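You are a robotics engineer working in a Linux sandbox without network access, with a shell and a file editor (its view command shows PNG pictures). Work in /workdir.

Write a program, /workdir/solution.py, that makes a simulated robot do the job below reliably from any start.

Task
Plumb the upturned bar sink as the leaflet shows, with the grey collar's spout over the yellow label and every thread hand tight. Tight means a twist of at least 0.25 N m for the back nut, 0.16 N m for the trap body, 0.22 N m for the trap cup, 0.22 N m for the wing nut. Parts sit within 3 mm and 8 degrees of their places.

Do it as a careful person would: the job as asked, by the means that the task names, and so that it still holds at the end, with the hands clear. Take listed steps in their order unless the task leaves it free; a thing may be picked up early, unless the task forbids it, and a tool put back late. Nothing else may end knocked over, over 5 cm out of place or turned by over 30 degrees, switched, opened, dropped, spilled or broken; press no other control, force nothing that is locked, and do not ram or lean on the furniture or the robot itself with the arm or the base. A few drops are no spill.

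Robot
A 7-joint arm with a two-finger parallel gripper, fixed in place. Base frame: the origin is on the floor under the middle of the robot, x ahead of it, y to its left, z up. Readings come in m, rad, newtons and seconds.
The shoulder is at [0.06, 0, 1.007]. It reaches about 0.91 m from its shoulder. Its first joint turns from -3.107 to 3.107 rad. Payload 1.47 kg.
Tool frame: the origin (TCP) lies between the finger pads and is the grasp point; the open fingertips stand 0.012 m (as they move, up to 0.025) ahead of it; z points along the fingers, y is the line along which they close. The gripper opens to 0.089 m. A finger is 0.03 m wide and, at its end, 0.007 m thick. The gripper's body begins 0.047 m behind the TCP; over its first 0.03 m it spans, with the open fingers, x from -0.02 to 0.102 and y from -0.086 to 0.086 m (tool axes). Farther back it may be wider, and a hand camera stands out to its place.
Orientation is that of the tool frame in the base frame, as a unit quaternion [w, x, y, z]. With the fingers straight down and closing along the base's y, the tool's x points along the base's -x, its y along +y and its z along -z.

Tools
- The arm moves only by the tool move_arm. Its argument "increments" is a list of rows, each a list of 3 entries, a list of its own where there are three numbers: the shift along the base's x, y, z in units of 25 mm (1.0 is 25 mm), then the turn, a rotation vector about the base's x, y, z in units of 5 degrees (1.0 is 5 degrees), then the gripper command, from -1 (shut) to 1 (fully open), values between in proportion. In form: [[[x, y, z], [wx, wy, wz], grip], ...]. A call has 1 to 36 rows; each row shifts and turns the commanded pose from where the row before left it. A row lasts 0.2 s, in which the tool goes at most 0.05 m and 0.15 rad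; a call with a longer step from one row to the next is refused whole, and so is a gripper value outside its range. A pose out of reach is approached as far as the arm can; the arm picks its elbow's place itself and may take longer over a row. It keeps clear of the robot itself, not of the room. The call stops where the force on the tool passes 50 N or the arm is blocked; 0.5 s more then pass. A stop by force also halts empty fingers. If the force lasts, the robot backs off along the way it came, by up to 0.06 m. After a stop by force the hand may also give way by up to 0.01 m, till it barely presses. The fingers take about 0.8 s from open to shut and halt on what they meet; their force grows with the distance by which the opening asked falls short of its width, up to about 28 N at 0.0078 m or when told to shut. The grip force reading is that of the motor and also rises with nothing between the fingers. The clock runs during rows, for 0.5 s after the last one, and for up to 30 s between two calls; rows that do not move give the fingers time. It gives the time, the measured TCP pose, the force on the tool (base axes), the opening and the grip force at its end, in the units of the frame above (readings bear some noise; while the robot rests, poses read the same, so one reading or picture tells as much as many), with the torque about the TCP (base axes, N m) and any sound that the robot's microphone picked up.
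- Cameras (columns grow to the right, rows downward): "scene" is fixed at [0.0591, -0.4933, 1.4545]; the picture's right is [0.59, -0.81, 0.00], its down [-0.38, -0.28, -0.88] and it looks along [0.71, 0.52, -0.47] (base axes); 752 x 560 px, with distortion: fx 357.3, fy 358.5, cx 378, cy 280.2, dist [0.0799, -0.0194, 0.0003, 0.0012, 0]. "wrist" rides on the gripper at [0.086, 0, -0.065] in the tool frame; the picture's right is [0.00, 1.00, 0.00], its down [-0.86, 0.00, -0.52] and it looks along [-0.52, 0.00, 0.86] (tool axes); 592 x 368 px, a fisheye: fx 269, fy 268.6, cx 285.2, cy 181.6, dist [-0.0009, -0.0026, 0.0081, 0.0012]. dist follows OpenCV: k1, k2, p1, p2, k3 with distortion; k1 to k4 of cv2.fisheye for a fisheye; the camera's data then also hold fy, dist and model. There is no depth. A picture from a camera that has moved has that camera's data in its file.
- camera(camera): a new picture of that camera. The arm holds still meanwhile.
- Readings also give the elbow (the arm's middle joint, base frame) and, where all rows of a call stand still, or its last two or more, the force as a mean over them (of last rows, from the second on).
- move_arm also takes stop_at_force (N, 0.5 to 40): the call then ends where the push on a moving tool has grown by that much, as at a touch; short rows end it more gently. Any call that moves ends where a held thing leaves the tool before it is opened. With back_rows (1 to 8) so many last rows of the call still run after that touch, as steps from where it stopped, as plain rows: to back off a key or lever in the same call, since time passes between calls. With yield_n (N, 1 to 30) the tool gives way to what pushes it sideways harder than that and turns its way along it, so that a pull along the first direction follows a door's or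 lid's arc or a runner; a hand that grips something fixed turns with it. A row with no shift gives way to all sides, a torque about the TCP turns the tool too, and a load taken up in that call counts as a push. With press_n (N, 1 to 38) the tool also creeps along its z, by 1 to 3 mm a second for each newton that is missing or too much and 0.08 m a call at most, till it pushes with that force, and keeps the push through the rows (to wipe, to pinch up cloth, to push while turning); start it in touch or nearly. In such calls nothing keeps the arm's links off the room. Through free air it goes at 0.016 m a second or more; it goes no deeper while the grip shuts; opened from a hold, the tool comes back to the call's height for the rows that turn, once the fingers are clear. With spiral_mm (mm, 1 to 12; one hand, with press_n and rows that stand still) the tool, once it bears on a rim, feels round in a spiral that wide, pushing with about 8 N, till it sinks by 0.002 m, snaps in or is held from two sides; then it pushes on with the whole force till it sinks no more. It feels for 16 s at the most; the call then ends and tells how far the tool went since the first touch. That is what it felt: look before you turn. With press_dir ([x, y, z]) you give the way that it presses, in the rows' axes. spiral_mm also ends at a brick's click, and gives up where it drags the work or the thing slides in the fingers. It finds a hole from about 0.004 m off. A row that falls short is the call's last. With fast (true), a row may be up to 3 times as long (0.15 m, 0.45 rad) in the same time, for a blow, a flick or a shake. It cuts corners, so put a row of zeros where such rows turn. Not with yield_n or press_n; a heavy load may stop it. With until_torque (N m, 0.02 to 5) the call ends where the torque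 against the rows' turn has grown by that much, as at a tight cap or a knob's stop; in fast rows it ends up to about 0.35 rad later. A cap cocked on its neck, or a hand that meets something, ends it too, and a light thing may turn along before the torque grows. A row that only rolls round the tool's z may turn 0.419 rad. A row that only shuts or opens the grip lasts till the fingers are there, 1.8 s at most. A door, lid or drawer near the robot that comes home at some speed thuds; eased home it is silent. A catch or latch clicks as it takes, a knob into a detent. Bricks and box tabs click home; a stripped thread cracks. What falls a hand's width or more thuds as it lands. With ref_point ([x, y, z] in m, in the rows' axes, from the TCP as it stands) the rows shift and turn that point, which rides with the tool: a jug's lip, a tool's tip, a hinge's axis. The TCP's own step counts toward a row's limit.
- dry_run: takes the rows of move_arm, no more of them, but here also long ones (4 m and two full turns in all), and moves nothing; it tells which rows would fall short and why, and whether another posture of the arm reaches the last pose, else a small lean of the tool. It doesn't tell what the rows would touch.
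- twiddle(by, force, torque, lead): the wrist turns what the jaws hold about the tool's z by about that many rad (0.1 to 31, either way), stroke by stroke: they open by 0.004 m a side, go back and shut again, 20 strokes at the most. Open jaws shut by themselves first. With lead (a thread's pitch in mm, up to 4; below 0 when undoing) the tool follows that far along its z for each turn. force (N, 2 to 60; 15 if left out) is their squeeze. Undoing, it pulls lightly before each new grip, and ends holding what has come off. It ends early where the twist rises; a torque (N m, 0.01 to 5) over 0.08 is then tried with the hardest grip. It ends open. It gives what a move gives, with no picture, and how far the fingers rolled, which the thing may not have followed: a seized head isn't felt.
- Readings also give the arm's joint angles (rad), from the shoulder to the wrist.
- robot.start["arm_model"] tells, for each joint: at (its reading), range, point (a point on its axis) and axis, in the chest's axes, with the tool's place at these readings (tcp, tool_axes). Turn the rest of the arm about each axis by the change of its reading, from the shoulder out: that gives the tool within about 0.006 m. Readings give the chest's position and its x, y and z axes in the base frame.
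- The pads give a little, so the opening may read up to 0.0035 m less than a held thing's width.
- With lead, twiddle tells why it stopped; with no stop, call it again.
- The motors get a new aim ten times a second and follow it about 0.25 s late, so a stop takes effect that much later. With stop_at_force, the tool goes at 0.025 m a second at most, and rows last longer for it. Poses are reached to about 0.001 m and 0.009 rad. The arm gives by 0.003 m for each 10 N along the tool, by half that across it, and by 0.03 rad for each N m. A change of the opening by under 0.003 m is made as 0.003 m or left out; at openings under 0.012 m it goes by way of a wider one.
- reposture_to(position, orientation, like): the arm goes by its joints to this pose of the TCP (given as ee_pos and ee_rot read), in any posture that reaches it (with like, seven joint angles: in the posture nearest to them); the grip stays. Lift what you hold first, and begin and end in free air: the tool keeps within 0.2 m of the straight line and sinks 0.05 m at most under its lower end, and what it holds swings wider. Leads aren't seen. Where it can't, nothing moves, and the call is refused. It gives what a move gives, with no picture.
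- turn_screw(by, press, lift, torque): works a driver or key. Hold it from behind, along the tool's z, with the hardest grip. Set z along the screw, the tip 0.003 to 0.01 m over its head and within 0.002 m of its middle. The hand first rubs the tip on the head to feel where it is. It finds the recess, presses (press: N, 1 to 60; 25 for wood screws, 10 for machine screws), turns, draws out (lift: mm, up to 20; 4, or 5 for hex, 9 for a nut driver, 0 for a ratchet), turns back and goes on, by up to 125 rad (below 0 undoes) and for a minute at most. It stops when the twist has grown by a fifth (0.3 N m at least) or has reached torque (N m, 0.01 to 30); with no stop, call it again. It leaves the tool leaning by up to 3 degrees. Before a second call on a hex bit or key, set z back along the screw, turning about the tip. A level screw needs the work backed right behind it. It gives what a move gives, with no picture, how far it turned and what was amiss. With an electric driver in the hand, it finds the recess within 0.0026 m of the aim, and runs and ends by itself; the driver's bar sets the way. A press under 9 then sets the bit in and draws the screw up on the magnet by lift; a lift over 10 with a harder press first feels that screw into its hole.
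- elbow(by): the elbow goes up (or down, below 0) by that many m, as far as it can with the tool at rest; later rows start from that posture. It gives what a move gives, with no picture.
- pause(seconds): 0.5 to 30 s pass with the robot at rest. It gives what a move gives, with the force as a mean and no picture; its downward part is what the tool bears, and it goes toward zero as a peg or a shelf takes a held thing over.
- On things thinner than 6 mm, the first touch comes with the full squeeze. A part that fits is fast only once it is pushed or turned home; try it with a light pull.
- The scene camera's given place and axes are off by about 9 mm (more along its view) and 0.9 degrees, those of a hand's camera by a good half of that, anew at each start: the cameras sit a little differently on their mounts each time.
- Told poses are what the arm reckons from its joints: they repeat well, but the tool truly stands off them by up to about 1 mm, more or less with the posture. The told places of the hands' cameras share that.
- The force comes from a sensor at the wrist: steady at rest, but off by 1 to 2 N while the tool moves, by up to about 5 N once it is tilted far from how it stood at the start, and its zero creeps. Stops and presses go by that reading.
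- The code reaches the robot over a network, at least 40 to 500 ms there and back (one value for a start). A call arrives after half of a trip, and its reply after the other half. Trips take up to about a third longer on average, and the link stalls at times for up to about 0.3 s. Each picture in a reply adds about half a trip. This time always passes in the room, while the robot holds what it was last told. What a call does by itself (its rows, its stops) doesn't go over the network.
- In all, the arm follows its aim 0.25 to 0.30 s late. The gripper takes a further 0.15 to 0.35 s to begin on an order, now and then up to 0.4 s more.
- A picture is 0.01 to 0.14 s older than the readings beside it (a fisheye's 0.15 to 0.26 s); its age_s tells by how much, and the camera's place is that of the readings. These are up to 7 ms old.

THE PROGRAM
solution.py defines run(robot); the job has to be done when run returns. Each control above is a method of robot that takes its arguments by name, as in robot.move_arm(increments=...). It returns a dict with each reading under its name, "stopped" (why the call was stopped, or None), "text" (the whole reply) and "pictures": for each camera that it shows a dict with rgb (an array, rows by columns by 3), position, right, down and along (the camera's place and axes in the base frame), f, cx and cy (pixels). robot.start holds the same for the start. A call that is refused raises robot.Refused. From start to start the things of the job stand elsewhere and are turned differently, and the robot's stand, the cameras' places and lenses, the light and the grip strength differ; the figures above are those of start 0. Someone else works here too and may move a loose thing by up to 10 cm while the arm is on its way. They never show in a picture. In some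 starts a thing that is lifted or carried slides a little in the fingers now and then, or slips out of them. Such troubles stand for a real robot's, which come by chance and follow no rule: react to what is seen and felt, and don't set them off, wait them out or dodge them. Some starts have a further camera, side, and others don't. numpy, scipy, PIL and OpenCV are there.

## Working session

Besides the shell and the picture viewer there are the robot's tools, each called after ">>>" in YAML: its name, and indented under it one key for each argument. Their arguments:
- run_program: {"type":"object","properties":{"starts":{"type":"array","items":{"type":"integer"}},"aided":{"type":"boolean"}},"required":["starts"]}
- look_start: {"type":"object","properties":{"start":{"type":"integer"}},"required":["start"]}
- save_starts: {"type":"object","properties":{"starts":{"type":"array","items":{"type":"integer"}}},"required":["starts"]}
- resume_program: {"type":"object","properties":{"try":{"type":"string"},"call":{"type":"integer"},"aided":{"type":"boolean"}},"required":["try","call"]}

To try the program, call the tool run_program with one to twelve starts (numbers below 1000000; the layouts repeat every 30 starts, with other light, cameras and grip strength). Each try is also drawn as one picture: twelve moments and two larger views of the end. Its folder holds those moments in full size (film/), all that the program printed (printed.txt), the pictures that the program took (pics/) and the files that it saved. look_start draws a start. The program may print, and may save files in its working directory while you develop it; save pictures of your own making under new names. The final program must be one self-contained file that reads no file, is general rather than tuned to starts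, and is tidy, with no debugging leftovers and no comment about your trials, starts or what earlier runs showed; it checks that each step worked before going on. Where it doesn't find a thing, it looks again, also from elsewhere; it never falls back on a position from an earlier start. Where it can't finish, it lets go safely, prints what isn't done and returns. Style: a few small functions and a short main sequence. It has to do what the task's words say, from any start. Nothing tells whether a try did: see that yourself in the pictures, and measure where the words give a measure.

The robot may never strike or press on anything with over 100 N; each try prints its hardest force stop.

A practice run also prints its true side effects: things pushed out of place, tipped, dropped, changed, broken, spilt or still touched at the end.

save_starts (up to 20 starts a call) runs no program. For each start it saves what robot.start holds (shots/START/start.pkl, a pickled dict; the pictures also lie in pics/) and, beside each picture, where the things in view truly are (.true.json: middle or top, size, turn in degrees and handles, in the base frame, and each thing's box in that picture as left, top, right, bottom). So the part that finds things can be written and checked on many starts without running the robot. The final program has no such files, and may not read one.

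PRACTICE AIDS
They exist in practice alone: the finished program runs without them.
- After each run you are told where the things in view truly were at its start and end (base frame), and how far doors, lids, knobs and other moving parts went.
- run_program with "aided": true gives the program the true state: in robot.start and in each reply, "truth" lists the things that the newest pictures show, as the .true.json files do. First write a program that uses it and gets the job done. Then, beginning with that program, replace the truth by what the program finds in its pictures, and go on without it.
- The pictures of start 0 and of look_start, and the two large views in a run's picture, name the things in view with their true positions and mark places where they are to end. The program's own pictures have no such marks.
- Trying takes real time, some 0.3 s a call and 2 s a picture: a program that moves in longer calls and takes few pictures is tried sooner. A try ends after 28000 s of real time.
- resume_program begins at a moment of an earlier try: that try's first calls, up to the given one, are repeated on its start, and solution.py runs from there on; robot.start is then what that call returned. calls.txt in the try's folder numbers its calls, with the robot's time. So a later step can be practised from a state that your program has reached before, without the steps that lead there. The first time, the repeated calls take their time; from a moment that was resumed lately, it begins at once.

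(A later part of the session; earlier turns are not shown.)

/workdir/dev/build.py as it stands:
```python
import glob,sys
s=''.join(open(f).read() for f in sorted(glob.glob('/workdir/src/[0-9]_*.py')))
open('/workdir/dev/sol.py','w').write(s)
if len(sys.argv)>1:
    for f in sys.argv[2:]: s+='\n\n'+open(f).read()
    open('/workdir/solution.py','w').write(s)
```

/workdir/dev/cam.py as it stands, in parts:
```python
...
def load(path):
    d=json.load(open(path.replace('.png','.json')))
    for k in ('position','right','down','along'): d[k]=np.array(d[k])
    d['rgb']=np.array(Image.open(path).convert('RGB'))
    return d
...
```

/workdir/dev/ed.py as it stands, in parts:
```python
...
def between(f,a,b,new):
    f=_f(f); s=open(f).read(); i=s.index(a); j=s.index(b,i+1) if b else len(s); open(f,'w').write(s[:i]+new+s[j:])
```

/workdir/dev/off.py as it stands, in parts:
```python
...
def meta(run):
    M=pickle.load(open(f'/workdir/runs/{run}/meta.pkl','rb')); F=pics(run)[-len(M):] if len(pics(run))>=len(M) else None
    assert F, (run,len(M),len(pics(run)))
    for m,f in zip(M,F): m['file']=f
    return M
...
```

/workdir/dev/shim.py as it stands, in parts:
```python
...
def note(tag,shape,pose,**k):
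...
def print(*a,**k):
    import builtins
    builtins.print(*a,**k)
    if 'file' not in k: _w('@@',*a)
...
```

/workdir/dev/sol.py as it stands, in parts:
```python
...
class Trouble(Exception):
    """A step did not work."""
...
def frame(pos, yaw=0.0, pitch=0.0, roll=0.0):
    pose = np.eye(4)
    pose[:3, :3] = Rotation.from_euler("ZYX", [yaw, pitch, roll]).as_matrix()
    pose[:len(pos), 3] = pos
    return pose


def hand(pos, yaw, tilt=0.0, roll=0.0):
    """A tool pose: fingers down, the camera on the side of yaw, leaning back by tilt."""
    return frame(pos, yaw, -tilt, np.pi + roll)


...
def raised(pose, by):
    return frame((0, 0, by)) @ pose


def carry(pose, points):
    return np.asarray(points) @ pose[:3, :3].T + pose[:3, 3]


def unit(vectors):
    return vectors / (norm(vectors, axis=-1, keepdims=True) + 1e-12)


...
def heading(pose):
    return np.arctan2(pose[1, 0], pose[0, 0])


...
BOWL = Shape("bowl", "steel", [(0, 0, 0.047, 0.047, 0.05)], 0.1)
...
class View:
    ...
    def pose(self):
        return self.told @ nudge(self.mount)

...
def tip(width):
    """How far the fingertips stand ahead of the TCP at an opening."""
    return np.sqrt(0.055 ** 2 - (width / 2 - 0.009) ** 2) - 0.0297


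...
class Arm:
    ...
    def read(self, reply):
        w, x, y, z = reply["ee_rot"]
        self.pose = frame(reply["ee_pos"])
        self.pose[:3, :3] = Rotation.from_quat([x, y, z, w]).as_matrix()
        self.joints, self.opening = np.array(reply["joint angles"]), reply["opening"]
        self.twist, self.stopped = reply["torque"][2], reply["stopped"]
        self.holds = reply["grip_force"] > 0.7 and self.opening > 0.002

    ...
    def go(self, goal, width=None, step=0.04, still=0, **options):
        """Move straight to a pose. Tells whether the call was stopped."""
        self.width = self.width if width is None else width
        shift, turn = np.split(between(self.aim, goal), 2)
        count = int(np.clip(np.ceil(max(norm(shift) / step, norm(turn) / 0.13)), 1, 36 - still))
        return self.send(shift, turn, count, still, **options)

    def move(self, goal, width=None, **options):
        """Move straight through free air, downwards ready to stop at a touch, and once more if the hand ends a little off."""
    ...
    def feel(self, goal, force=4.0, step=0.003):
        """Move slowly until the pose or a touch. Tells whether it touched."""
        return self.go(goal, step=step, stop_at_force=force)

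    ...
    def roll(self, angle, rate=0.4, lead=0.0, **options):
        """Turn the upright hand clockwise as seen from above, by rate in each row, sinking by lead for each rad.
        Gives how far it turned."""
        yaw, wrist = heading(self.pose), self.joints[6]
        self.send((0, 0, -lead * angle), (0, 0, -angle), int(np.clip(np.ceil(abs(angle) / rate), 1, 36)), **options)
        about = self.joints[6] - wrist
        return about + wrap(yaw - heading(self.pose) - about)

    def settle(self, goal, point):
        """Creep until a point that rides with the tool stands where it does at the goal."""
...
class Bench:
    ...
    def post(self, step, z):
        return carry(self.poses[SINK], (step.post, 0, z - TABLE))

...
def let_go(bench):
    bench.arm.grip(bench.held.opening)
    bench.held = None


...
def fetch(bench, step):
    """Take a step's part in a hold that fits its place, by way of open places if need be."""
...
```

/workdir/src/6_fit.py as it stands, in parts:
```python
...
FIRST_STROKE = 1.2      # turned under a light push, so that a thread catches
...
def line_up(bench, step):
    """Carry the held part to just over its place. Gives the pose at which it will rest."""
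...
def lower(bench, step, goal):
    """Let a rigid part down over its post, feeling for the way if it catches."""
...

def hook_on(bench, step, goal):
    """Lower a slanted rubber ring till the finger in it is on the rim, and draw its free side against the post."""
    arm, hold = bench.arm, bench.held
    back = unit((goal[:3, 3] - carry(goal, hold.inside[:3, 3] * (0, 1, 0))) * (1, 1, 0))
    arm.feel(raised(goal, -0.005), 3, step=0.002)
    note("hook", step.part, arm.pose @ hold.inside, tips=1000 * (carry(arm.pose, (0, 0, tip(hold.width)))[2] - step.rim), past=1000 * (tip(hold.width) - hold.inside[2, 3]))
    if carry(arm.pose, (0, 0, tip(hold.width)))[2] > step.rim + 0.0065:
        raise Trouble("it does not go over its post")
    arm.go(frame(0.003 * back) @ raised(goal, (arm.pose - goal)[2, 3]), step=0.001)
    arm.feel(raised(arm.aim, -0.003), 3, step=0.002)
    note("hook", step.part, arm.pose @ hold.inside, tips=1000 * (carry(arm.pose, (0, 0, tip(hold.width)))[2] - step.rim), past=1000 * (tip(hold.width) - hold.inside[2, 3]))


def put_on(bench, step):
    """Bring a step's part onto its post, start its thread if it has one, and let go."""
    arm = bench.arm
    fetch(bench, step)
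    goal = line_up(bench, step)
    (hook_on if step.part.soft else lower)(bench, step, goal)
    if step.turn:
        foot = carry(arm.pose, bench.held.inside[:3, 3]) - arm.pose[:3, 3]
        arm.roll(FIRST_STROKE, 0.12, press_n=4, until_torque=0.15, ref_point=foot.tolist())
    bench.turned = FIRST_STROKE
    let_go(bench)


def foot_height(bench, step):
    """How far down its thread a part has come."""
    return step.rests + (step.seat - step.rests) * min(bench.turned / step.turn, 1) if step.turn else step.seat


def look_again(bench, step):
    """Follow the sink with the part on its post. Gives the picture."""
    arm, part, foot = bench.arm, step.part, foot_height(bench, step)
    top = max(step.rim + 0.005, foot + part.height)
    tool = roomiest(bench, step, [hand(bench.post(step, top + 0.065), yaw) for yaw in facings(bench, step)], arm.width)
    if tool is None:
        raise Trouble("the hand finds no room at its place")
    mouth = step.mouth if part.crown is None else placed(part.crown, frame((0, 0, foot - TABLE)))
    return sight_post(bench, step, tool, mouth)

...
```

View /tmp/a.png

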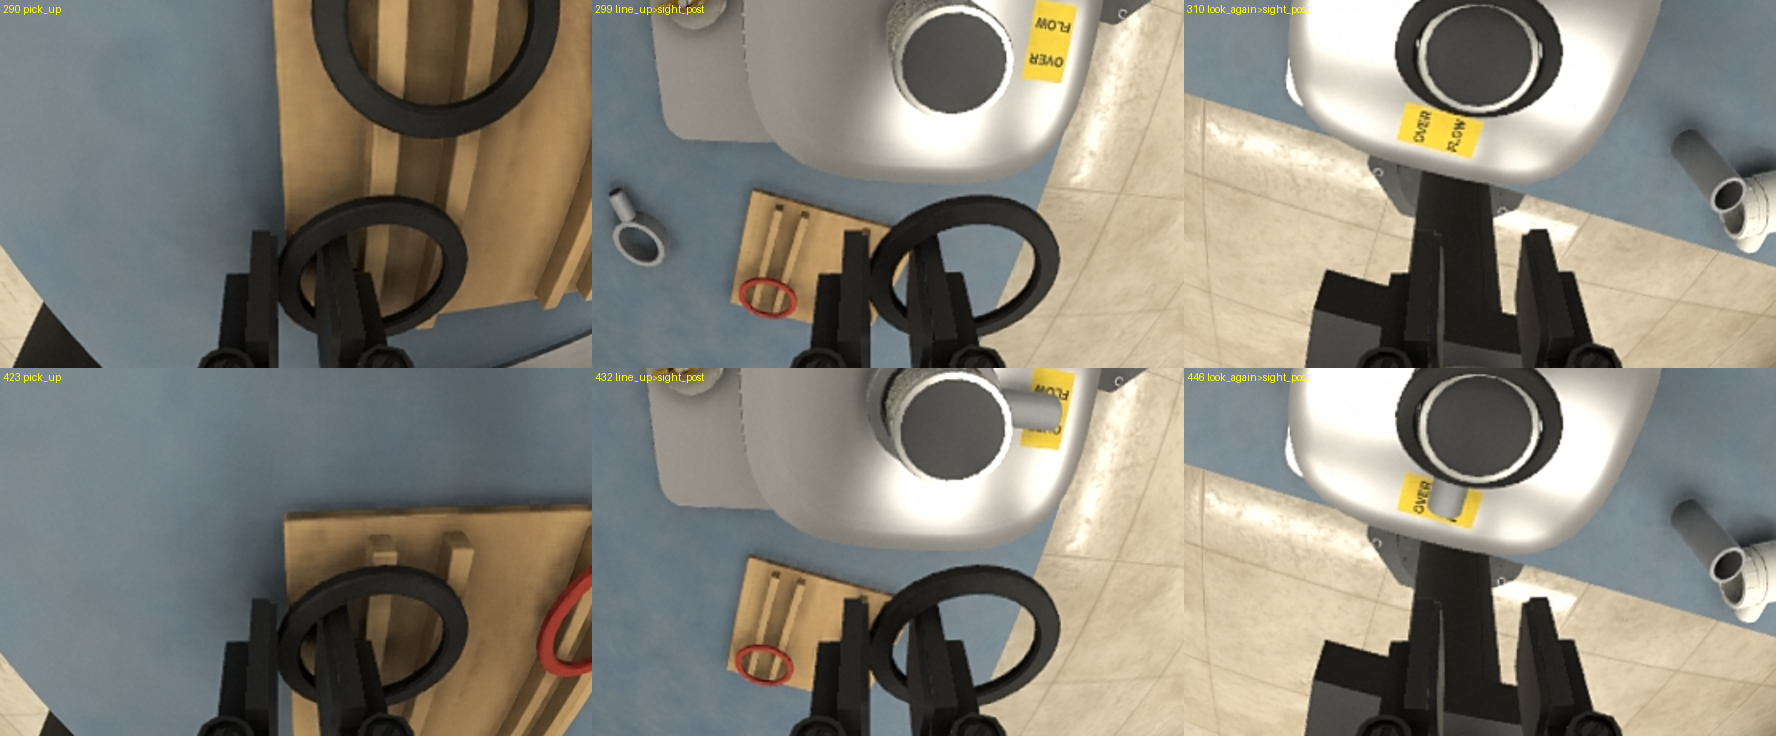

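```bash
cd /workdir/dev && cat > t39.py <<'E'
import glob,pickle,sys,numpy as np,re
for f in sorted(glob.glob(f'/workdir/runs/{sys.argv[1]}*/meta.pkl')):
    M=pickle.load(open(f,'rb')); last=None
    L=open(f.replace('meta.pkl','log.txt')).read().split('\n')
    for m in M:
        if m['who'].startswith('line_up') and m['held'] and ('gasket' in m['held'][0] or 'seal' in m['held'][0]): last=m
        elif last and m['who'].startswith('look_again'):
            name=last['held'][0]
            s=[t for t in m['truth'] if t['name']=='bar sink'][0]
            y=np.radians(s['yaw']); c=np.array(s['centre'])-0.035*np.array([np.cos(y),np.sin(y),0])
            r=[t for t in m['truth'] if t['name'] in name and np.linalg.norm((np.array(t['centre'])-c)[:2])<0.03]
            r=max(r,key=lambda t:t['centre'][2]) if r else None
            free=last['pose'][:3,1]*np.sign(last['held'][2][1,3])
            push=m['pose'][:3,1]
            i=next(i for i,l in enumerate(L) if l.startswith(f"{m['n']} "))
            ov=[]
            for l in L[i:]:
                if l.startswith('## fitted') or l.startswith('@@'): break
                if l.startswith('## push'): ov.append(round(float(l.split('=')[-1])))
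            print(f.split('/')[3],name[:5],r and (np.round(1000*(np.array(r['centre'])-c)[:2]@free[:2],1),r['centre'][2],r['tilt']),'push axis vs held axis %.0f'%np.degrees(np.arccos(abs(free@push))),ov)
            last=None
E
python3 t39.py 064; python3 t39.py 060
```

```text
064_start323 lower (np.float64(1.1), 0.891, 22) push axis vs held axis 69 [51, 51, -1]
064_start323 upper (np.float64(1.1), 0.89, 21) push axis vs held axis 69 [27, -1]
064_start323 red s (np.float64(-0.4), 0.951, 18) push axis vs held axis 77 [10, -1]
064_start371 lower (np.float64(1.1), 0.89, 21) push axis vs held axis 77 [51, 0]
064_start371 upper (np.float64(3.0), 0.891, 30) push axis vs held axis 77 [31, -1]
064_start371 red s (np.float64(0.3), 0.951, 18) push axis vs held axis 77 [12, -1]
064_start372 lower (np.float64(1.0), 0.89, 20) push axis vs held axis 77 [51, 0]
064_start372 upper (np.float64(1.0), 0.891, 23) push axis vs held axis 77 [28, -1]
064_start372 red s (np.float64(-1.9), 0.943, 0) push axis vs held axis 77 [0]
064_start379 lower (np.float64(1.1), 0.891, 21) push axis vs held axis 77 [51, 52, 0]
064_start379 upper (np.float64(1.1), 0.891, 21) push axis vs held axis 77 [28, 18, 23, 17]
064_start379 red s (np.float64(0.1), 0.951, 17) push axis vs held axis 77 [12, 0]
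064_start382 lower (np.float64(1.1), 0.89, 21) push axis vs held axis 69 [52, 56, 49, 0]
064_start382 upper (np.float64(0.3), 0.89, 23) push axis vs held axis 69 [29, 0]
064_start382 red s (np.float64(-1.0), 0.943, 0) push axis vs held axis 76 [1]
064_start385 lower (np.float64(1.2), 0.89, 22) push axis vs held axis 77 [52, 0]
064_start385 upper (np.float64(1.0), 0.891, 22) push axis vs held axis 77 [28, 29, 0]
064_start385 red s (np.float64(-0.4), 0.943, 0) push axis vs held axis 77 [0]
064_start386 lower (np.float64(0.9), 0.89, 19) push axis vs held axis 77 [51, 0]
064_start386 upper (np.float64(0.9), 0.89, 25) push axis vs held axis 77 [29, 0]
064_start386 red s (np.float64(-1.8), 0.943, 0) push axis vs held axis 77 [0]
064_start388 lower (np.float64(0.5), 0.891, 23) push axis vs held axis 68 [52, 0]
064_start388 upper (np.float64(0.6), 0.891, 22) push axis vs held axis 77 [28, 16, 0]
064_start388 red s (np.float64(-1.3), 0.952, 20) push axis vs held axis 77 [15, 11, 7, 1]
060_start331 lower (np.float64(0.4), 0.89, 11) push axis vs held axis 77 [0]
060_start331 upper (np.float64(0.4), 0.891, 11) push axis vs held axis 77 [0]
060_start331 red s (np.float64(-0.9), 0.943, 0) push axis vs held axis 77 [0]
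060_start347 lower (np.float64(0.0), 0.889, 15) push axis vs held axis 69 [0]
060_start347 upper (np.float64(0.0), 0.892, 10) push axis vs held axis 69 [0]
060_start347 red s (np.float64(-0.5), 0.943, 0) push axis vs held axis 68 [0]
060_start351 lower (np.float64(0.3), 0.856, 10) push axis vs held axis 68 [-1]
060_start351 upper (np.float64(0.3), 0.892, 12) push axis vs held axis 69 [-1]
060_start360 lower (np.float64(-0.0), 0.892, 12) push axis vs held axis 69 [-1]
060_start360 upper (np.float64(0.5), 0.891, 13) push axis vs held axis 69 [-1]
060_start360 red s (np.float64(-0.9), 0.943, 0) push axis vs held axis 69 [0]
060_start362 lower (np.float64(0.2), 0.892, 14) push axis vs held axis 69 [-1]
060_start362 upper (np.float64(0.2), 0.891, 9) push axis vs held axis 69 [0]
060_start362 red s (np.float64(-0.3), 0.943, 0) push axis vs held axis 77 [0]
060_start363 lower (np.float64(0.0), 0.842, 0) push axis vs held axis 69 [0]
060_start363 upper (np.float64(-1.1), 0.892, 10) push axis vs held axis 77 [-1]
060_start363 red s (np.float64(0.0), 0.943, 0) push axis vs held axis 69 [0]
060_start364 lower (np.float64(0.7), 0.892, 11) push axis vs held axis 77 [-1]
060_start364 upper (np.float64(0.7), 0.865, 0) push axis vs held axis 77 [-1]
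060_start364 red s (np.float64(-1.4), 0.943, 0) push axis vs held axis 77 [-1]
060_start365 lower (np.float64(0.0), 0.892, 10) push axis vs held axis 69 [1]
060_start365 upper (np.float64(0.1), 0.891, 12) push axis vs held axis 77 [0]
060_start365 red s (np.float64(-0.9), 0.943, 0) push axis vs held axis 77 [1]
060_start366 lower (np.float64(0.1), 0.892, 12) push axis vs held axis 69 [49, 0]
060_start366 upper (np.float64(0.4), 0.892, 12) push axis vs held axis 69 [0]
060_start366 red s (np.float64(-0.4), 0.943, 0) push axis vs held axis 77 [0]
060_start367 lower (np.float64(0.2), 0.889, 12) push axis vs held axis 69 [0]
060_start367 upper (np.float64(0.2), 0.892, 11) push axis vs held axis 69 [0]
060_start367 red s (np.float64(-1.1), 0.943, 180) push axis vs held axis 77 [0]
060_start368 lower (np.float64(0.3), 0.889, 12) push axis vs held axis 69 [0]
060_start368 upper (np.float64(-0.2), 0.892, 11) push axis vs held axis 69 [0]
060_start368 red s (np.float64(-0.7), 0.943, 0) push axis vs held axis 78 [0]
060_start369 lower (np.float64(-0.0), 0.89, 11) push axis vs held axis 77 [-1]
060_start369 upper (np.float64(0.0), 0.893, 11) push axis vs held axis 77 [-1]
060_start369 red s (np.float64(0.0), 0.943, 180) push axis vs held axis 77 [0]
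```

```bash
cd /workdir && cat src/4_bench.py; head -c 1500 dev/exp.py; ls -lt dev/*.py | head -20; ls runs/064_start379; sed -n 297,301p runs/064_start379/calls.txt | cut -c1-200
```

```text
# ---------------------------------------------------------------- what lies where

SURVEY_HEIGHT = 1.04
SURVEY = [(0.45, 0, -0.45), (0.45, 0, 0.25), (0.45, 0, 0.9),            # radius, tilt, bearing
          (0.62, 0.54, 0.95), (0.62, 0.54, 0.48), (0.62, 0.54, 0), (0.62, 0.54, -0.5)]
CALIBRATION = [(0, -0.05, 0, 1.0), (-2, 0, 0.06, 1.0), (-2, 0, 0, 0.95),  # turn, ahead, aside, height
               (0, 0, 0, 0.95), (2, 0, 0, 0.95), (2, 0, -0.06, 1.0)]
AREA = (0.6, 0.1), 0.69
RAMP = 1.5          # rise over run of a carried part's way


class Bench:
    """The things on the table, as the wrist camera last showed them."""

    def __init__(self, arm):
        self.arm, self.mount = arm, np.zeros(6)
        self.poses, self.loose = {}, list(FORMS)
        self.in_vain, self.missed = [], []      # places without the part of this step; places and yaws of failed grips
        self.before, self.after = [], []        # views of the sink from before that part was taken and since it was lost
        self.stack = [(BOWL.boxes, BOWL_TOP), (disc(0.021), ON_TAIL["rim"]), (disc(0.004, STUD), ON_STUD["rim"])]
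        self.top, self.turned = ON_TAIL["rim"], 0.0
        self.views = self.white_point = self.bare = self.held = None

    def cruise(self, hang=0.025):
        """A height of the TCP at which something that hangs from it passes over everything."""
        return self.top + hang + 0.05

    def post(self, step, z):
        return carry(self.poses[SINK], (step.post, 0, z - TABLE))

    def form(self, part):
        """The form in which a part lies there, or None."""
        return next((form for form in FORMS[part] if form in self.poses), None)

    def look(self):
        return View(self.arm.robot.camera(camera="wrist")["pictures"]["wrist"], self.mount)

    def look_round(self, offset=0.0):
        self.views = []
        for radius, tilt, bearing in SURVEY:
            pos = carry(frame(self.arm.pivots[0, :2], bearing + offset), (radius, 0, max(SURVEY_HEIGHT, self.cruise())))
            self.arm.travel(hand(pos, bearing + offset, tilt), pos[2])
            self.views.append(self.look())
        self.white_point, points = table_tone(self.views), grid(*AREA, 0.01, TABLE)
        bare = cv2.erode(likeness(self.views, self.white_point, "table", points), np.ones((11, 11), np.uint8)) > 0.5
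        self.bare = points[bare]

    def look_at_sink(self):
        """Views of the sink from three sides."""
        arm, place, views = self.arm, self.poses[SINK][:3, 3], []
        arm.travel(arm.way_up(hand(place + (0, 0, 0.2), arm.bearing(place) - 2.1), SURVEY_HEIGHT + 0.02)[-1], self.cruise())
        for turn in (-2.1, -2.1, 0):
            views.append(self.look())
            arm.roll(turn)
        return views

    def calibrate(self):
        """Learn how the camera sits on its mount from pictures of the sink."""
        sink, views = self.poses[SINK], []
        for turn, ahead, aside, z in CALIBRATION:
            yaw = self.arm.bearing(sink[:3, 3]) + turn
            self.arm.travel(hand(carry(frame(sink[:2, 3], yaw), (ahead, -aside, z)), yaw), z)
            views.append(self.look())
        marks = np.vstack([TAIL_EDGE, LABEL_EDGE])
        seen = np.concatenate([trace(view, marks, sink, 0.03)[0][:2, 3] for view in views])
        terms = np.vstack([np.c_[np.eye(2), -view.pose[:2, :2]] for view in views])
        sink[:2, 3], self.mount[:2] = np.split(np.linalg.lstsq(terms, seen, rcond=None)[0], 2)
        sink, share = refine(views, marks, sink, PLAN + YAW + MOUNT, (0.006, 0.004, 0.002))
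        if share < 0.65:
            self.mount[:] = 0
            raise Trouble("the sink's edges do not fit the pictures")
        self.poses[SINK] = refine(views, SINK.outline, sink, PLAN + YAW + MOUNT, (0.004, 0.002, 0.0012))[0]
        note("calibrated", SINK, self.poses[SINK], share=share)

    def matcher(self, views, shape, on_sink):
        """How a shape is told from its ground: by its colour or, if it is pale and on the sink, by the change it made."""
        if on_sink and shape.colour in PALE:
            return partial(matches, partial(novelty, self.before, self.after), replace(shape, bore=0), surround=0.3)
        return partial(matches, partial(likeness, views, self.white_point, shape.colour), shape)

    def search(self, shape, weight, ground=TABLE, area=AREA, cell=0.003, also=None):
        """The best place for a shape in the last look round: its score and pose."""
        points, yaws = grid(*area, cell, ground + shape.origin), shape.yaws(0.05 if cell > 0.004 else 0.1)
        scores = sum(self.matcher(self.views, s, ground in (FLANGE, BOWL_TOP))(points, yaws) for s in (shape, also) if s)
        return best_match(scores * weight(points), points, yaws)

    def gap(self, shape, points):
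        return outside(shape.boxes, carry(inv(self.poses[shape]), points))

    def find_sink(self):
        score, pose = self.search(SINK, lambda p: 1, cell=0.006, also=LABEL)
        if score < 0.3:
            raise Trouble("the sink is not in sight")
        self.poses[SINK] = refine(self.views, SINK.outline, pose, PLAN + YAW, (0.008, 0.004, 0.002))[0]

    def find_furniture(self):
        """The leaflet, turned so that it leans away along its y, and the seal rest."""
        leaflet = self.search(LEAFLET, lambda p: (self.gap(SINK, p) > 0.01) & (p[..., 0] > 0.6), cell=0.006)[1]
        self.poses[LEAFLET] = leaflet @ frame((), np.pi * (leaflet[0, 1] < 0))
        earlier, self.poses[REST] = self.poses.get(REST), self.search(REST, lambda p: 1)[1]
        if earlier is not None:
            self.turn_rest(heading(earlier))

    def turn_rest(self, rails):
        rest = self.poses[REST]
        self.poses[REST] = rest @ frame((), np.round((rails - heading(rest)) / (np.pi / 2)) * np.pi / 2)

    def grounds(self, form, lost):
        """Where a form may lie, each as a height, an area and a weight for the places in it."""
        def off(boxes, points):
            return outside(boxes, carry(inv(self.poses[SINK]), points))

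        yield TABLE, AREA, lambda p: (self.gap(REST, p) > 0) & (self.gap(SINK, p) > 0.008 * (not lost))
        if lost or form.height < 0.006:
            yield RAILS, (self.poses[REST][:2, 3], 0.18), lambda p: self.gap(REST, p) < 0
        if lost:
            area, stud = (self.poses[SINK][:2, 3], 0.3), disc(0.015, STUD)
            marks = disc(0.03) + LABEL.boxes * (form.colour == "brass")
            yield FLANGE, area, lambda p: (self.gap(SINK, p) < 0.005) & (off(BOWL.boxes, p) > 0.005) & (off(stud, p) > 0)
            yield BOWL_TOP, area, lambda p: (off(BOWL.boxes, p) < -0.015) & (off(marks, p) > 0.005)

    def inland(self, points):
        """How far places lie from the edge of the table."""
        sides = ConvexHull(self.bare[:, :2]).equations
        return 0.05 - (points[..., :2] @ sides[:, :2].T + sides[:, 2]).max(-1)

    def free(self, points):
        """Whether places lie over the table, within reach, before the leaflet and away from the parts found so far."""
        behind = carry(inv(self.poses[LEAFLET]), points)
        hidden = (abs(behind[..., 0]) < 0.22) & (behind[..., 1] > 0)
        taken = np.any([self.gap(shape, points) < 0.008 for shape in self.poses if shape not in (SINK, REST)], axis=0)
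        return (self.inland(points) > -0.008) & ~hidden & ~taken & (norm(points[..., :2] - self.arm.pivots[0, :2], axis=-1) < 0.9)

    def find(self, forms, trust, lost=False):
        """Note the likeliest form and place of a part, if there is one."""
        options = [(*self.search(form, lambda p: self.free(p) * trust(p) * weight(p), ground, area), form)
                   for form in forms for ground, area, weight in self.grounds(form, lost)]
        score, pose, form = max(options, key=lambda option: option[0])
        note("survey", form, pose, score=score, form=forms.index(form))
        if score > 0.15 * trust(pose[:3, 3]):
            self.poses[form] = pose

    def find_parts(self, lost):
        """Find the loose parts but a lost one. Those that had a place come first and are rather looked for there."""
        known = {part: (form, self.poses.pop(form)[:3, 3]) for part in self.loose if (form := self.form(part))}
        for part in sorted(self.loose, key=lambda part: part not in known):
            form, place = known.get(part, (FORMS[part][0], 0))
            if part is not lost:
                self.find([form], lambda p: 1 + 0.7 * (norm((p - place)[..., :2], axis=-1) < 0.012))

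    def promise(self, points):
        """How likely places are to hold a lost part: less at the table's edge and where it has been looked for in vain."""
        looks = sum(norm((points - place)[..., :2], axis=-1) < 0.03 for place in self.in_vain)
        return 0.6 ** looks * np.clip(0.5 + 25 * self.inland(points), 0.5, 1)

    def find_lost(self, part):
        """Look for a part in every form and also on top of things."""
        self.poses.pop(self.form(part), None)
        self.find(FORMS[part], self.promise, True)
        return self.form(part)

    def survey(self, offset, lost):
        self.look_round(offset)
        self.find_sink()
        if not self.mount.any():
            self.calibrate()
        first = REST not in self.poses
        self.find_furniture()
        self.find_parts(lost)
        self.after = self.look_at_sink() if lost and self.before else []
        if first and all(part in self.poses for part in GASKETS):
            between = self.poses[GASKETS[0]] - self.poses[GASKETS[1]]
            self.turn_rest(np.arctan2(between[1, 3], between[0, 3]))

    def locate(self, part):
        """Look closely at a part under the hand: in which form and where does it lie?"""
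        view, thought = self.look(), self.form(part)
        pose = self.poses.pop(thought)
        gap = self.gap(SINK, pose[:3, 3])
        on_sink, ground = self.after and gap < 0.015, max(pose[2, 3] - thought.origin, FLANGE if gap < 0 else TABLE)
        options = [(*recognise(view, self.matcher([view], form, on_sink), form, pose[:2, 3], ground), form) for form in FORMS[part]]
        score, share, pose, form = max(options, key=lambda o: o[0] * o[1] ** 3 * (1.2 if o[3] is thought else 1))
        note("locate", form, pose, score=score, share=share, slant=np.degrees(slant_of(pose)), form=FORMS[part].index(form), all=[o[:2] for o in options])
        if share < 0.35 or score * share < 0.06:
            raise Trouble("it is not where it was seen")
        self.poses[form] = pose

    def track_sink(self, view, mouth):
        """Follow the sink's small shifts by the mouth that the next part goes on."""
        sink = trace(view, mouth, self.poses[SINK], 0.008)[0]
        sink = refine([view], np.vstack([mouth, LABEL_EDGE]), sink, PLAN + YAW, (0.003, 0.002))[0]
        sink, share = refine([view], mouth, sink, PLAN + YAW, (0.001, 0.001))
        note("track", SINK, sink, share=share)
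        if share < 0.25:
            raise Trouble("the sink is not where it was seen")
        self.poses[SINK] = sink

    def obstacles(self, but):
        """Upright prisms, each as a pose, a plan and the height of its top."""
        prisms = [(self.poses[SINK], boxes, top) for boxes, top in self.stack if SINK not in but]
        prisms += [(self.poses[REST], REST_RAILS, RAILS)] * (REST not in but)
        prisms += [(self.poses[LEAFLET], [(0, 0.016 * k, 0.21, 0.012, 0)], TABLE + 0.023 * (k + 1)) for k in range(12)
                   if LEAFLET not in but]
        return prisms + [(pose, shape.boxes, pose[2, 3] + shape.height) for shape, pose in self.poses.items() if shape not in but]

    def clearance(self, balls, but=(), ground=TABLE):
        """The least gap between some balls and the things that stand higher than a ground; the table counts for all
        but the fingers."""
        over_table = (balls[:, 2] - balls[:, 3] - TABLE)[balls[:, 3] > 0.02]
        gaps = [prism_gap(balls, pose, boxes, top) for pose, boxes, top in self.obstacles(but) if top > ground + 0.002]
        return min(over_table.min(initial=1), *gaps)

    def headroom(self, balls):
        """How far some balls have to rise to pass over the things near them, with a ramp before each."""
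        tops = [TABLE]
        for pose, boxes, top in self.obstacles([LEAFLET]):
            side = outside(boxes, carry(inv(pose), balls[:, :3])) - balls[:, 3]
            tops.append(top - RAMP * np.maximum(side - 0.035, 0))
        return max(np.max(top - balls[:, 2] + balls[:, 3]) for top in tops) + 0.022

    def open_places(self):
        """Bare places on the table that the upright hand reaches; first those that are near, roomy and off the edge."""
        radius = norm(self.bare[:, :2] - self.arm.pivots[0, :2], axis=-1)
        points = self.bare[(radius > 0.36) & (radius < 0.68) & (np.round(100 * self.bare[:, :2]) % 3 == 0).all(1)]
        room = np.min([outside(boxes, carry(inv(pose), points)) for pose, boxes, _ in self.obstacles(())], axis=0)
        worth = np.minimum(room, 0.1) + 0.4 * np.minimum(self.inland(points), 0.2) - 0.2 * norm(points - self.arm.pose[:3, 3], axis=1)
        return [points[i] for i in np.argsort(-worth) if room[i] > 0.055]


def prism_gap(balls, pose, boxes, top):
    side, above = outside(boxes, carry(inv(pose), balls[:, :3])), balls[:, 2] - top
    return np.min(np.where((side > 0) & (above > 0), np.hypot(side, above), np.maximum(side, above)) - balls[:, 3])

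# experiment harness: appended after shim.py; defines X(robot) -> arm, and truth()
def X(robot,width):
    global _R
    robot.start.setdefault('arm_model',START1['arm_model'])
    _R=_Spy(robot); _T['aided']=True; arm=Arm(_R); arm.width=width; return arm
def truth(*names):
    for t in _R.camera(camera='wrist').get('truth',[]):
        if t['name'] in names: _w('   TRUTH',t['name'],t['centre'],t['yaw'],t['tilt'])
-rw-r--r-- 1 agent agent  1392 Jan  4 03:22 dev/t39.py
-rw-r--r-- 1 agent agent   605 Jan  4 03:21 dev/rings.py
-rw-r--r-- 1 agent agent 85045 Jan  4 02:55 dev/sol.py
-rw-r--r-- 1 agent agent   129 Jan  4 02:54 dev/p.py
-rw-r--r-- 1 agent agent   661 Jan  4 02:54 dev/t38.py
-rw-r--r-- 1 agent agent  2888 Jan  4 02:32 dev/x2.py
-rw-r--r-- 1 agent agent  1485 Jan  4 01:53 dev/t37.py
-rw-r--r-- 1 agent agent  1507 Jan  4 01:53 dev/t36.py
-rw-r--r-- 1 agent agent  1348 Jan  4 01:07 dev/x1.py
-rw-r--r-- 1 agent agent    13 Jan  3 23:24 dev/first3.py
-rw-r--r-- 1 agent agent   708 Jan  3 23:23 dev/turns.py
-rw-r--r-- 1 agent agent   722 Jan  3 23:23 dev/pops2.py
-rw-r--r-- 1 agent agent   922 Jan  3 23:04 dev/pops.py
-rw-r--r-- 1 agent agent   740 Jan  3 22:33 dev/t35.py
-rw-r--r-- 1 agent agent  1432 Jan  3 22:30 dev/t32.py
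-rw-r--r-- 1 agent agent  2017 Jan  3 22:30 dev/t19.py
-rw-r--r-- 1 agent agent  2733 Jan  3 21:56 dev/t34.py
-rw-r--r-- 1 agent agent   804 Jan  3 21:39 dev/t33.py
-rw-r--r-- 1 agent agent   741 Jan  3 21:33 dev/t31.py
-rw-r--r-- 1 agent agent   900 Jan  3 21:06 dev/drops4.py
calls.txt
film
film.png
log.txt
meta.pkl
pics
printed.txt
solution.py
297 535.4 s reposture_to
298 536.4 s move_arm
299 536.7 s camera
300 540.0 s move_arm
301 541.3 s move_arm
```

```bash
cd /workdir/dev && cat ed.py && cat > p.py <<'E'
from ed import *
between('6_','def hook_on','def foot_height','''def hook_on(bench, step, goal):
    """Lower a slanted rubber ring till the finger in it is on the rim, draw its free side against the post and let go.
    Gives the direction of the side that was held."""
    arm, hold = bench.arm, bench.held
    back = unit((goal[:3, 3] - carry(goal, hold.inside[:3, 3] * (0, 1, 0))) * (1, 1, 0))
    arm.feel(raised(goal, -0.005), 3, step=0.002)
    note("hook", step.part, arm.pose @ hold.inside, tips=1000 * (carry(arm.pose, (0, 0, tip(hold.width)))[2] - step.rim), past=1000 * (tip(hold.width) - hold.inside[2, 3]))
    if carry(arm.pose, (0, 0, tip(hold.width)))[2] > step.rim + 0.0065:
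        raise Trouble("it does not go over its post")
    arm.go(frame(0.003 * back) @ raised(goal, (arm.pose - goal)[2, 3]), step=0.001)
    arm.feel(raised(arm.aim, -0.003), 3, step=0.002)
    let_go(bench)
    return back


def level_ring(bench, step, high_side):
    """Stroke the high side of a hooked ring outwards and down off the rim with a fingertip."""
    arm = bench.arm
    end = hand(bench.post(step, step.rim - 0.004 + tip(step.push)), heading(arm.aim))
    start = frame(-0.005 * high_side) @ raised(end, 0.013)
    arm.move(raised(arm.aim, 0.015))
    arm.move(raised(start, 0.005), step.push, still=2)
    arm.settle(raised(start, 0.005), (0, 0, 0))
    if not arm.feel(start, 12):
        arm.feel(end, 12, step=0.0015)
    note("push", BOWL, arm.pose, over=1000 * (arm.pose - end)[2, 3])
    arm.go(raised(end, 0.02), step=0.015)


def put_on(bench, step):
    """Bring a step's part onto its post, start its thread if it has one, and let go."""
    arm = bench.arm
    fetch(bench, step)
    goal = line_up(bench, step)
    if step.part.soft:
        return level_ring(bench, step, hook_on(bench, step, goal))
    lower(bench, step, goal)
    if step.turn:
        foot = carry(arm.pose, bench.held.inside[:3, 3]) - arm.pose[:3, 3]
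        arm.roll(FIRST_STROKE, 0.12, press_n=4, until_torque=0.15, ref_point=foot.tolist())
    bench.turned = FIRST_STROKE
    let_go(bench)


''')
E
python3 p.py; cd ..; grep -n "def foot_height" -B3 src/6_fit.py; echo 'STEPS[:] = [STEPS[3], replace(STEPS[5], seat=0.845)]' > dev/two.py; python3 dev/build.py x dev/shim.py dev/two.py
```

```text
import glob
def _f(f): return glob.glob(f'/workdir/src/{f}*')[0] if not f.startswith(('src/','dev/')) else '/workdir/'+f
def sub(f,a,b):
    f=_f(f); s=open(f).read(); assert s.count(a)==1,(f,a,s.count(a)); open(f,'w').write(s.replace(a,b))
def between(f,a,b,new):
    f=_f(f); s=open(f).read(); i=s.index(a); j=s.index(b,i+1) if b else len(s); open(f,'w').write(s[:i]+new+s[j:])
145-    let_go(bench)
146-
147-
148:def foot_height(bench, step):
```

>>> run_program:
  starts: [379,382,388,323,385,371]
  aided: true

```text
start 379: the program ran to its end; ended at 245 s after 144 calls; force stops 0; side effects: none; picture: runs/065_start379/film.png
truly, at the start (base frame, m): bar sink middle [0.556, 0.165, 0.818], turned 3.0 degrees; black gasket middle [0.543, 0.462, 0.758], turned -103.0 degrees; overflow collar middle [0.748, 0.383, 0.749], turned 107.0 degrees; black gasket middle [0.526, 0.388, 0.758], turned -103.0 degrees; dip tube middle [0.473, -0.053, 0.777], turned -123.0 degrees; red seal middle [0.617, 0.445, 0.758], turned -103.0 degrees; blue washer middle [0.6, 0.371, 0.758], turned -103.0 degrees; clamp disc middle [0.675, -0.066, 0.744], turned 127.0 degrees; back nut middle [0.553, 0.577, 0.746], turned -157.0 degrees; trap body middle [0.448, -0.159, 0.765], turned -151.0 degrees; trap cup middle [0.76, -0.086, 0.768], turned -109.0 degrees; wing nut middle [0.734, -0.208, 0.75], turned 2.0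 degrees
truly, at the end (base frame, m): bar sink middle [0.556, 0.165, 0.818], turned 3.0 degrees; black gasket middle [0.521, 0.163, 0.847], turned 101.0 degrees; overflow collar middle [0.748, 0.383, 0.749], turned 107.0 degrees; black gasket middle [0.522, 0.164, 0.842], turned 97.0 degrees; dip tube middle [0.473, -0.053, 0.777], turned -123.0 degrees; red seal middle [0.617, 0.446, 0.758], turned -103.0 degrees; blue washer middle [0.6, 0.371, 0.758], turned -103.0 degrees; clamp disc middle [0.675, -0.066, 0.744], turned 127.0 degrees; back nut middle [0.553, 0.577, 0.746], turned -157.0 degrees; trap body middle [0.448, -0.159, 0.765], turned -151.0 degrees; trap cup middle [0.76, -0.086, 0.768], turned -109.0 degrees; wing nut middle [0.734, -0.208, 0.75], turned 2.0 degrees; seal rest middle [0.572, 0.417, 0.748], turned -103.0 degrees
All parts are fitted.

start 382: the program ran to its end; ended at 266 s after 150 calls; force stops 0; side effects: none; picture: runs/065_start382/film.png
truly, at the start (base frame, m): bar sink middle [0.615, 0.149, 0.818], turned 166.0 degrees; black gasket middle [0.523, 0.425, 0.758], turned -52.0 degrees; overflow collar middle [0.738, 0.363, 0.749], turned 84.0 degrees; black gasket middle [0.57, 0.365, 0.758], turned -52.0 degrees; dip tube middle [0.505, -0.224, 0.777], turned -34.0 degrees; red seal middle [0.583, 0.471, 0.758], turned -52.0 degrees; blue washer middle [0.63, 0.411, 0.758], turned -52.0 degrees; clamp disc middle [0.691, -0.238, 0.744], turned 16.0 degrees; back nut middle [0.769, 0.479, 0.746], turned 179.0 degrees; trap body middle [0.665, -0.114, 0.765], turned -29.0 degrees; trap cup middle [0.513, -0.079, 0.768], turned 55.0 degrees; wing nut middle [0.555, -0.17, 0.75], turned 16.0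 degrees; seal rest middle [0.576, 0.418, 0.748], turned -52.0 degrees
truly, at the end (base frame, m): bar sink middle [0.615, 0.149, 0.818], turned 166.0 degrees; black gasket middle [0.648, 0.141, 0.848], turned 113.0 degrees; overflow collar middle [0.738, 0.363, 0.749], turned 84.0 degrees; black gasket middle [0.65, 0.14, 0.843], turned -61.0 degrees; dip tube middle [0.505, -0.224, 0.777], turned -34.0 degrees; red seal middle [0.583, 0.471, 0.758], turned -52.0 degrees; blue washer middle [0.63, 0.411, 0.758], turned -52.0 degrees; clamp disc middle [0.691, -0.238, 0.744], turned 16.0 degrees; back nut middle [0.769, 0.479, 0.746], turned 179.0 degrees; trap body middle [0.665, -0.114, 0.765], turned -29.0 degrees; trap cup middle [0.513, -0.079, 0.768], turned 55.0 degrees; wing nut middle [0.555, -0.17, 0.75], turned 16.0 degrees; seal rest middle [0.576, 0.418, 0.748], turned -52.0 degrees; waste leaflet middle [0.964, 0.209, 0.873], turned -106.0 degrees
All parts are fitted.

start 388: the program ran to its end; ended at 249 s after 140 calls; force stops 0; side effects: none; picture: runs/065_start388/film.png
truly, at the start (base frame, m): bar sink middle [0.587, 0.123, 0.818], turned -91.0 degrees; black gasket middle [0.531, 0.493, 0.758], turned -107.0 degrees; overflow collar middle [0.781, 0.04, 0.749], turned -112.0 degrees; black gasket middle [0.509, 0.42, 0.758], turned -107.0 degrees; dip tube middle [0.41, 0.033, 0.777], turned 149.0 degrees; red seal middle [0.603, 0.471, 0.758], turned -107.0 degrees; blue washer middle [0.581, 0.399, 0.758], turned -107.0 degrees; clamp disc middle [0.618, -0.22, 0.744], turned 143.0 degrees; back nut middle [0.798, 0.266, 0.746], turned 141.0 degrees; trap body middle [0.465, -0.166, 0.765], turned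 119.0 degrees; trap cup middle [0.772, -0.074, 0.768], turned 47.0 degrees; wing nut middle [0.488, -0.065, 0.75], turned 2.0 degrees; seal rest middle [0.556, 0.446, 0.748], turned -107.0 degrees
truly, at the end (base frame, m): bar sink middle [0.587, 0.123, 0.818], turned -91.0 degrees; black gasket middle [0.588, 0.158, 0.847], turned 92.0 degrees; overflow collar middle [0.781, 0.04, 0.749], turned -112.0 degrees; black gasket middle [0.588, 0.158, 0.842], turned 129.0 degrees; dip tube middle [0.41, 0.033, 0.777], turned 149.0 degrees; red seal middle [0.603, 0.471, 0.758], turned -107.0 degrees; blue washer middle [0.581, 0.399, 0.758], turned -107.0 degrees; clamp disc middle [0.618, -0.22, 0.744], turned 143.0 degrees; back nut middle [0.798, 0.266, 0.746], turned 141.0 degrees; trap body middle [0.465, -0.166, 0.765], turned 119.0 degrees; trap cup middle [0.772, -0.074, 0.768], turned 47.0 degrees; wing nut middle [0.488, -0.065, 0.75], turned 2.0 degrees; seal rest middle [0.556, 0.446, 0.748], turned -107.0 degrees; waste leaflet middle [0.974, 0.16, 0.873], turned -86.0 degrees
All parts are fitted.

start 323: the program ran to its end; ended at 195 s after 137 calls; force stops 0; side effects: none; picture: runs/065_start323/film.png
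truly, at the start (base frame, m): bar sink middle [0.516, 0.094, 0.818], turned -91.0 degrees; black gasket middle [0.436, 0.383, 0.758], turned -93.0 degrees; overflow collar middle [0.726, 0.197, 0.749], turned 95.0 degrees; black gasket middle [0.432, 0.307, 0.758], turned -93.0 degrees; dip tube middle [0.641, -0.275, 0.777], turned -109.0 degrees; red seal middle [0.512, 0.379, 0.758], turned -93.0 degrees; blue washer middle [0.508, 0.303, 0.758], turned -93.0 degrees; clamp disc middle [0.551, -0.306, 0.744], turned 62.0 degrees; back nut middle [0.609, 0.366, 0.746], turned 122.0 degrees; trap body middle [0.671, -0.127, 0.765], turned 157.0 degrees; trap cup middle [0.433, -0.17, 0.768], turned 82.0 degrees; wing nut middle [0.518, -0.164, 0.75], turned -79.0 degrees; seal rest middle [0.472, 0.343, 0.748], turned -93.0 degrees
truly, at the end (base frame, m): bar sink middle [0.516, 0.094, 0.818], turned -91.0 degrees; black gasket middle [0.518, 0.129, 0.847], turned 124.0 degrees; overflow collar middle [0.726, 0.197, 0.749], turned 95.0 degrees; black gasket middle [0.516, 0.129, 0.842], turned 124.0 degrees; dip tube middle [0.641, -0.275, 0.777], turned -109.0 degrees; red seal middle [0.512, 0.379, 0.758], turned -93.0 degrees; blue washer middle [0.508, 0.303, 0.758], turned -93.0 degrees; clamp disc middle [0.551, -0.306, 0.744], turned 62.0 degrees; back nut middle [0.609, 0.366, 0.746], turned 122.0 degrees; trap body middle [0.671, -0.127, 0.765], turned 157.0 degrees; trap cup middle [0.433, -0.17, 0.768], turned 82.0 degrees; wing nut middle [0.518, -0.164, 0.75], turned -79.0 degrees; seal rest middle [0.472, 0.343, 0.748], turned -93.0 degrees; waste leaflet middle [0.924, 0.185, 0.873], turned -86.0 degrees
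All parts are fitted.

start 385: the program ran to its end; ended at 455 s after 271 calls; force stops 1, the hardest at 54 N; side effects: none; picture: runs/065_start385/film.png
truly, at the start (base frame, m): bar sink middle [0.577, 0.195, 0.818], turned -90.0 degrees; black gasket middle [0.519, 0.479, 0.758], turned -70.0 degrees; overflow collar middle [0.775, 0.223, 0.749], turned 85.0 degrees; black gasket middle [0.544, 0.408, 0.758], turned -70.0 degrees; dip tube middle [0.75, 0.092, 0.777], turned 147.0 degrees; red seal middle [0.59, 0.505, 0.758], turned -70.0 degrees; blue washer middle [0.616, 0.434, 0.758], turned -70.0 degrees; clamp disc middle [0.525, -0.127, 0.744], turned -19.0 degrees; back nut middle [0.754, 0.366, 0.746], turned -127.0 degrees; trap body middle [0.715, -0.087, 0.765], turned 81.0 degrees; trap cup middle [0.5, -0.007, 0.768], turned 94.0 degrees; wing nut middle [0.588, -0.037, 0.75], turned 134.0 degrees
truly, at the end (base frame, m): bar sink middle [0.579, 0.2, 0.818], turned -89.0 degrees; black gasket middle [0.578, 0.234, 0.842], turned 117.0 degrees; overflow collar middle [0.775, 0.223, 0.749], turned 85.0 degrees; black gasket middle [0.579, 0.235, 0.847], turned -101.0 degrees; dip tube middle [0.75, 0.092, 0.777], turned 147.0 degrees; red seal middle [0.591, 0.505, 0.758], turned -70.0 degrees; blue washer middle [0.617, 0.434, 0.758], turned -70.0 degrees; clamp disc middle [0.525, -0.127, 0.744], turned -19.0 degrees; back nut middle [0.754, 0.366, 0.746], turned -127.0 degrees; trap body middle [0.715, -0.087, 0.765], turned 81.0 degrees; trap cup middle [0.5, -0.007, 0.768], turned 94.0 degrees; wing nut middle [0.588, -0.037, 0.75], turned 134.0 degrees; seal rest middle [0.568, 0.457, 0.748], turned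 -70.0 degrees; waste leaflet middle [0.963, 0.218, 0.873], turned -101.0 degrees
upper black gasket: it does not go down to its seat
upper black gasket: it is not on its post
All parts are fitted.

start 371: the program ran to its end; ended at 212 s after 131 calls; force stops 0; side effects: none; picture: runs/065_start371/film.png
truly, at the start (base frame, m): bar sink middle [0.532, 0.154, 0.818], turned -87.0 degrees; black gasket middle [0.485, 0.478, 0.758], turned -85.0 degrees; overflow collar middle [0.736, 0.042, 0.749], turned -61.0 degrees; black gasket middle [0.491, 0.402, 0.758], turned -85.0 degrees; dip tube middle [0.676, -0.066, 0.777], turned 176.0 degrees; red seal middle [0.561, 0.484, 0.758], turned -85.0 degrees; blue washer middle [0.567, 0.408, 0.758], turned -85.0 degrees; clamp disc middle [0.597, -0.052, 0.744], turned 131.0 degrees; back nut middle [0.728, 0.357, 0.746], turned 176.0 degrees; trap body middle [0.404, -0.079, 0.765], turned -95.0 degrees; trap cup middle [0.391, -0.204, 0.768], turned -100.0 degrees; wing nut middle [0.463, -0.267, 0.75], turned -107.0 degrees
truly, at the end (base frame, m): bar sink middle [0.532, 0.154, 0.818], turned -87.0 degrees; black gasket middle [0.531, 0.189, 0.847], turned 91.0 degrees; overflow collar middle [0.736, 0.042, 0.749], turned -61.0 degrees; black gasket middle [0.531, 0.189, 0.842], turned 91.0 degrees; dip tube middle [0.676, -0.066, 0.777], turned 176.0 degrees; red seal middle [0.561, 0.484, 0.758], turned -85.0 degrees; blue washer middle [0.567, 0.408, 0.758], turned -85.0 degrees; clamp disc middle [0.597, -0.052, 0.744], turned 131.0 degrees; back nut middle [0.728, 0.357, 0.746], turned 176.0 degrees; trap body middle [0.404, -0.079, 0.765], turned -95.0 degrees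; trap cup middle [0.391, -0.204, 0.768], turned -100.0 degrees; wing nut middle [0.463, -0.267, 0.75], turned -107.0 degrees; seal rest middle [0.526, 0.443, 0.748], turned -85.0 degrees; waste leaflet middle [0.921, 0.104, 0.873], turned -85.0 degrees
All parts are fitted.
```

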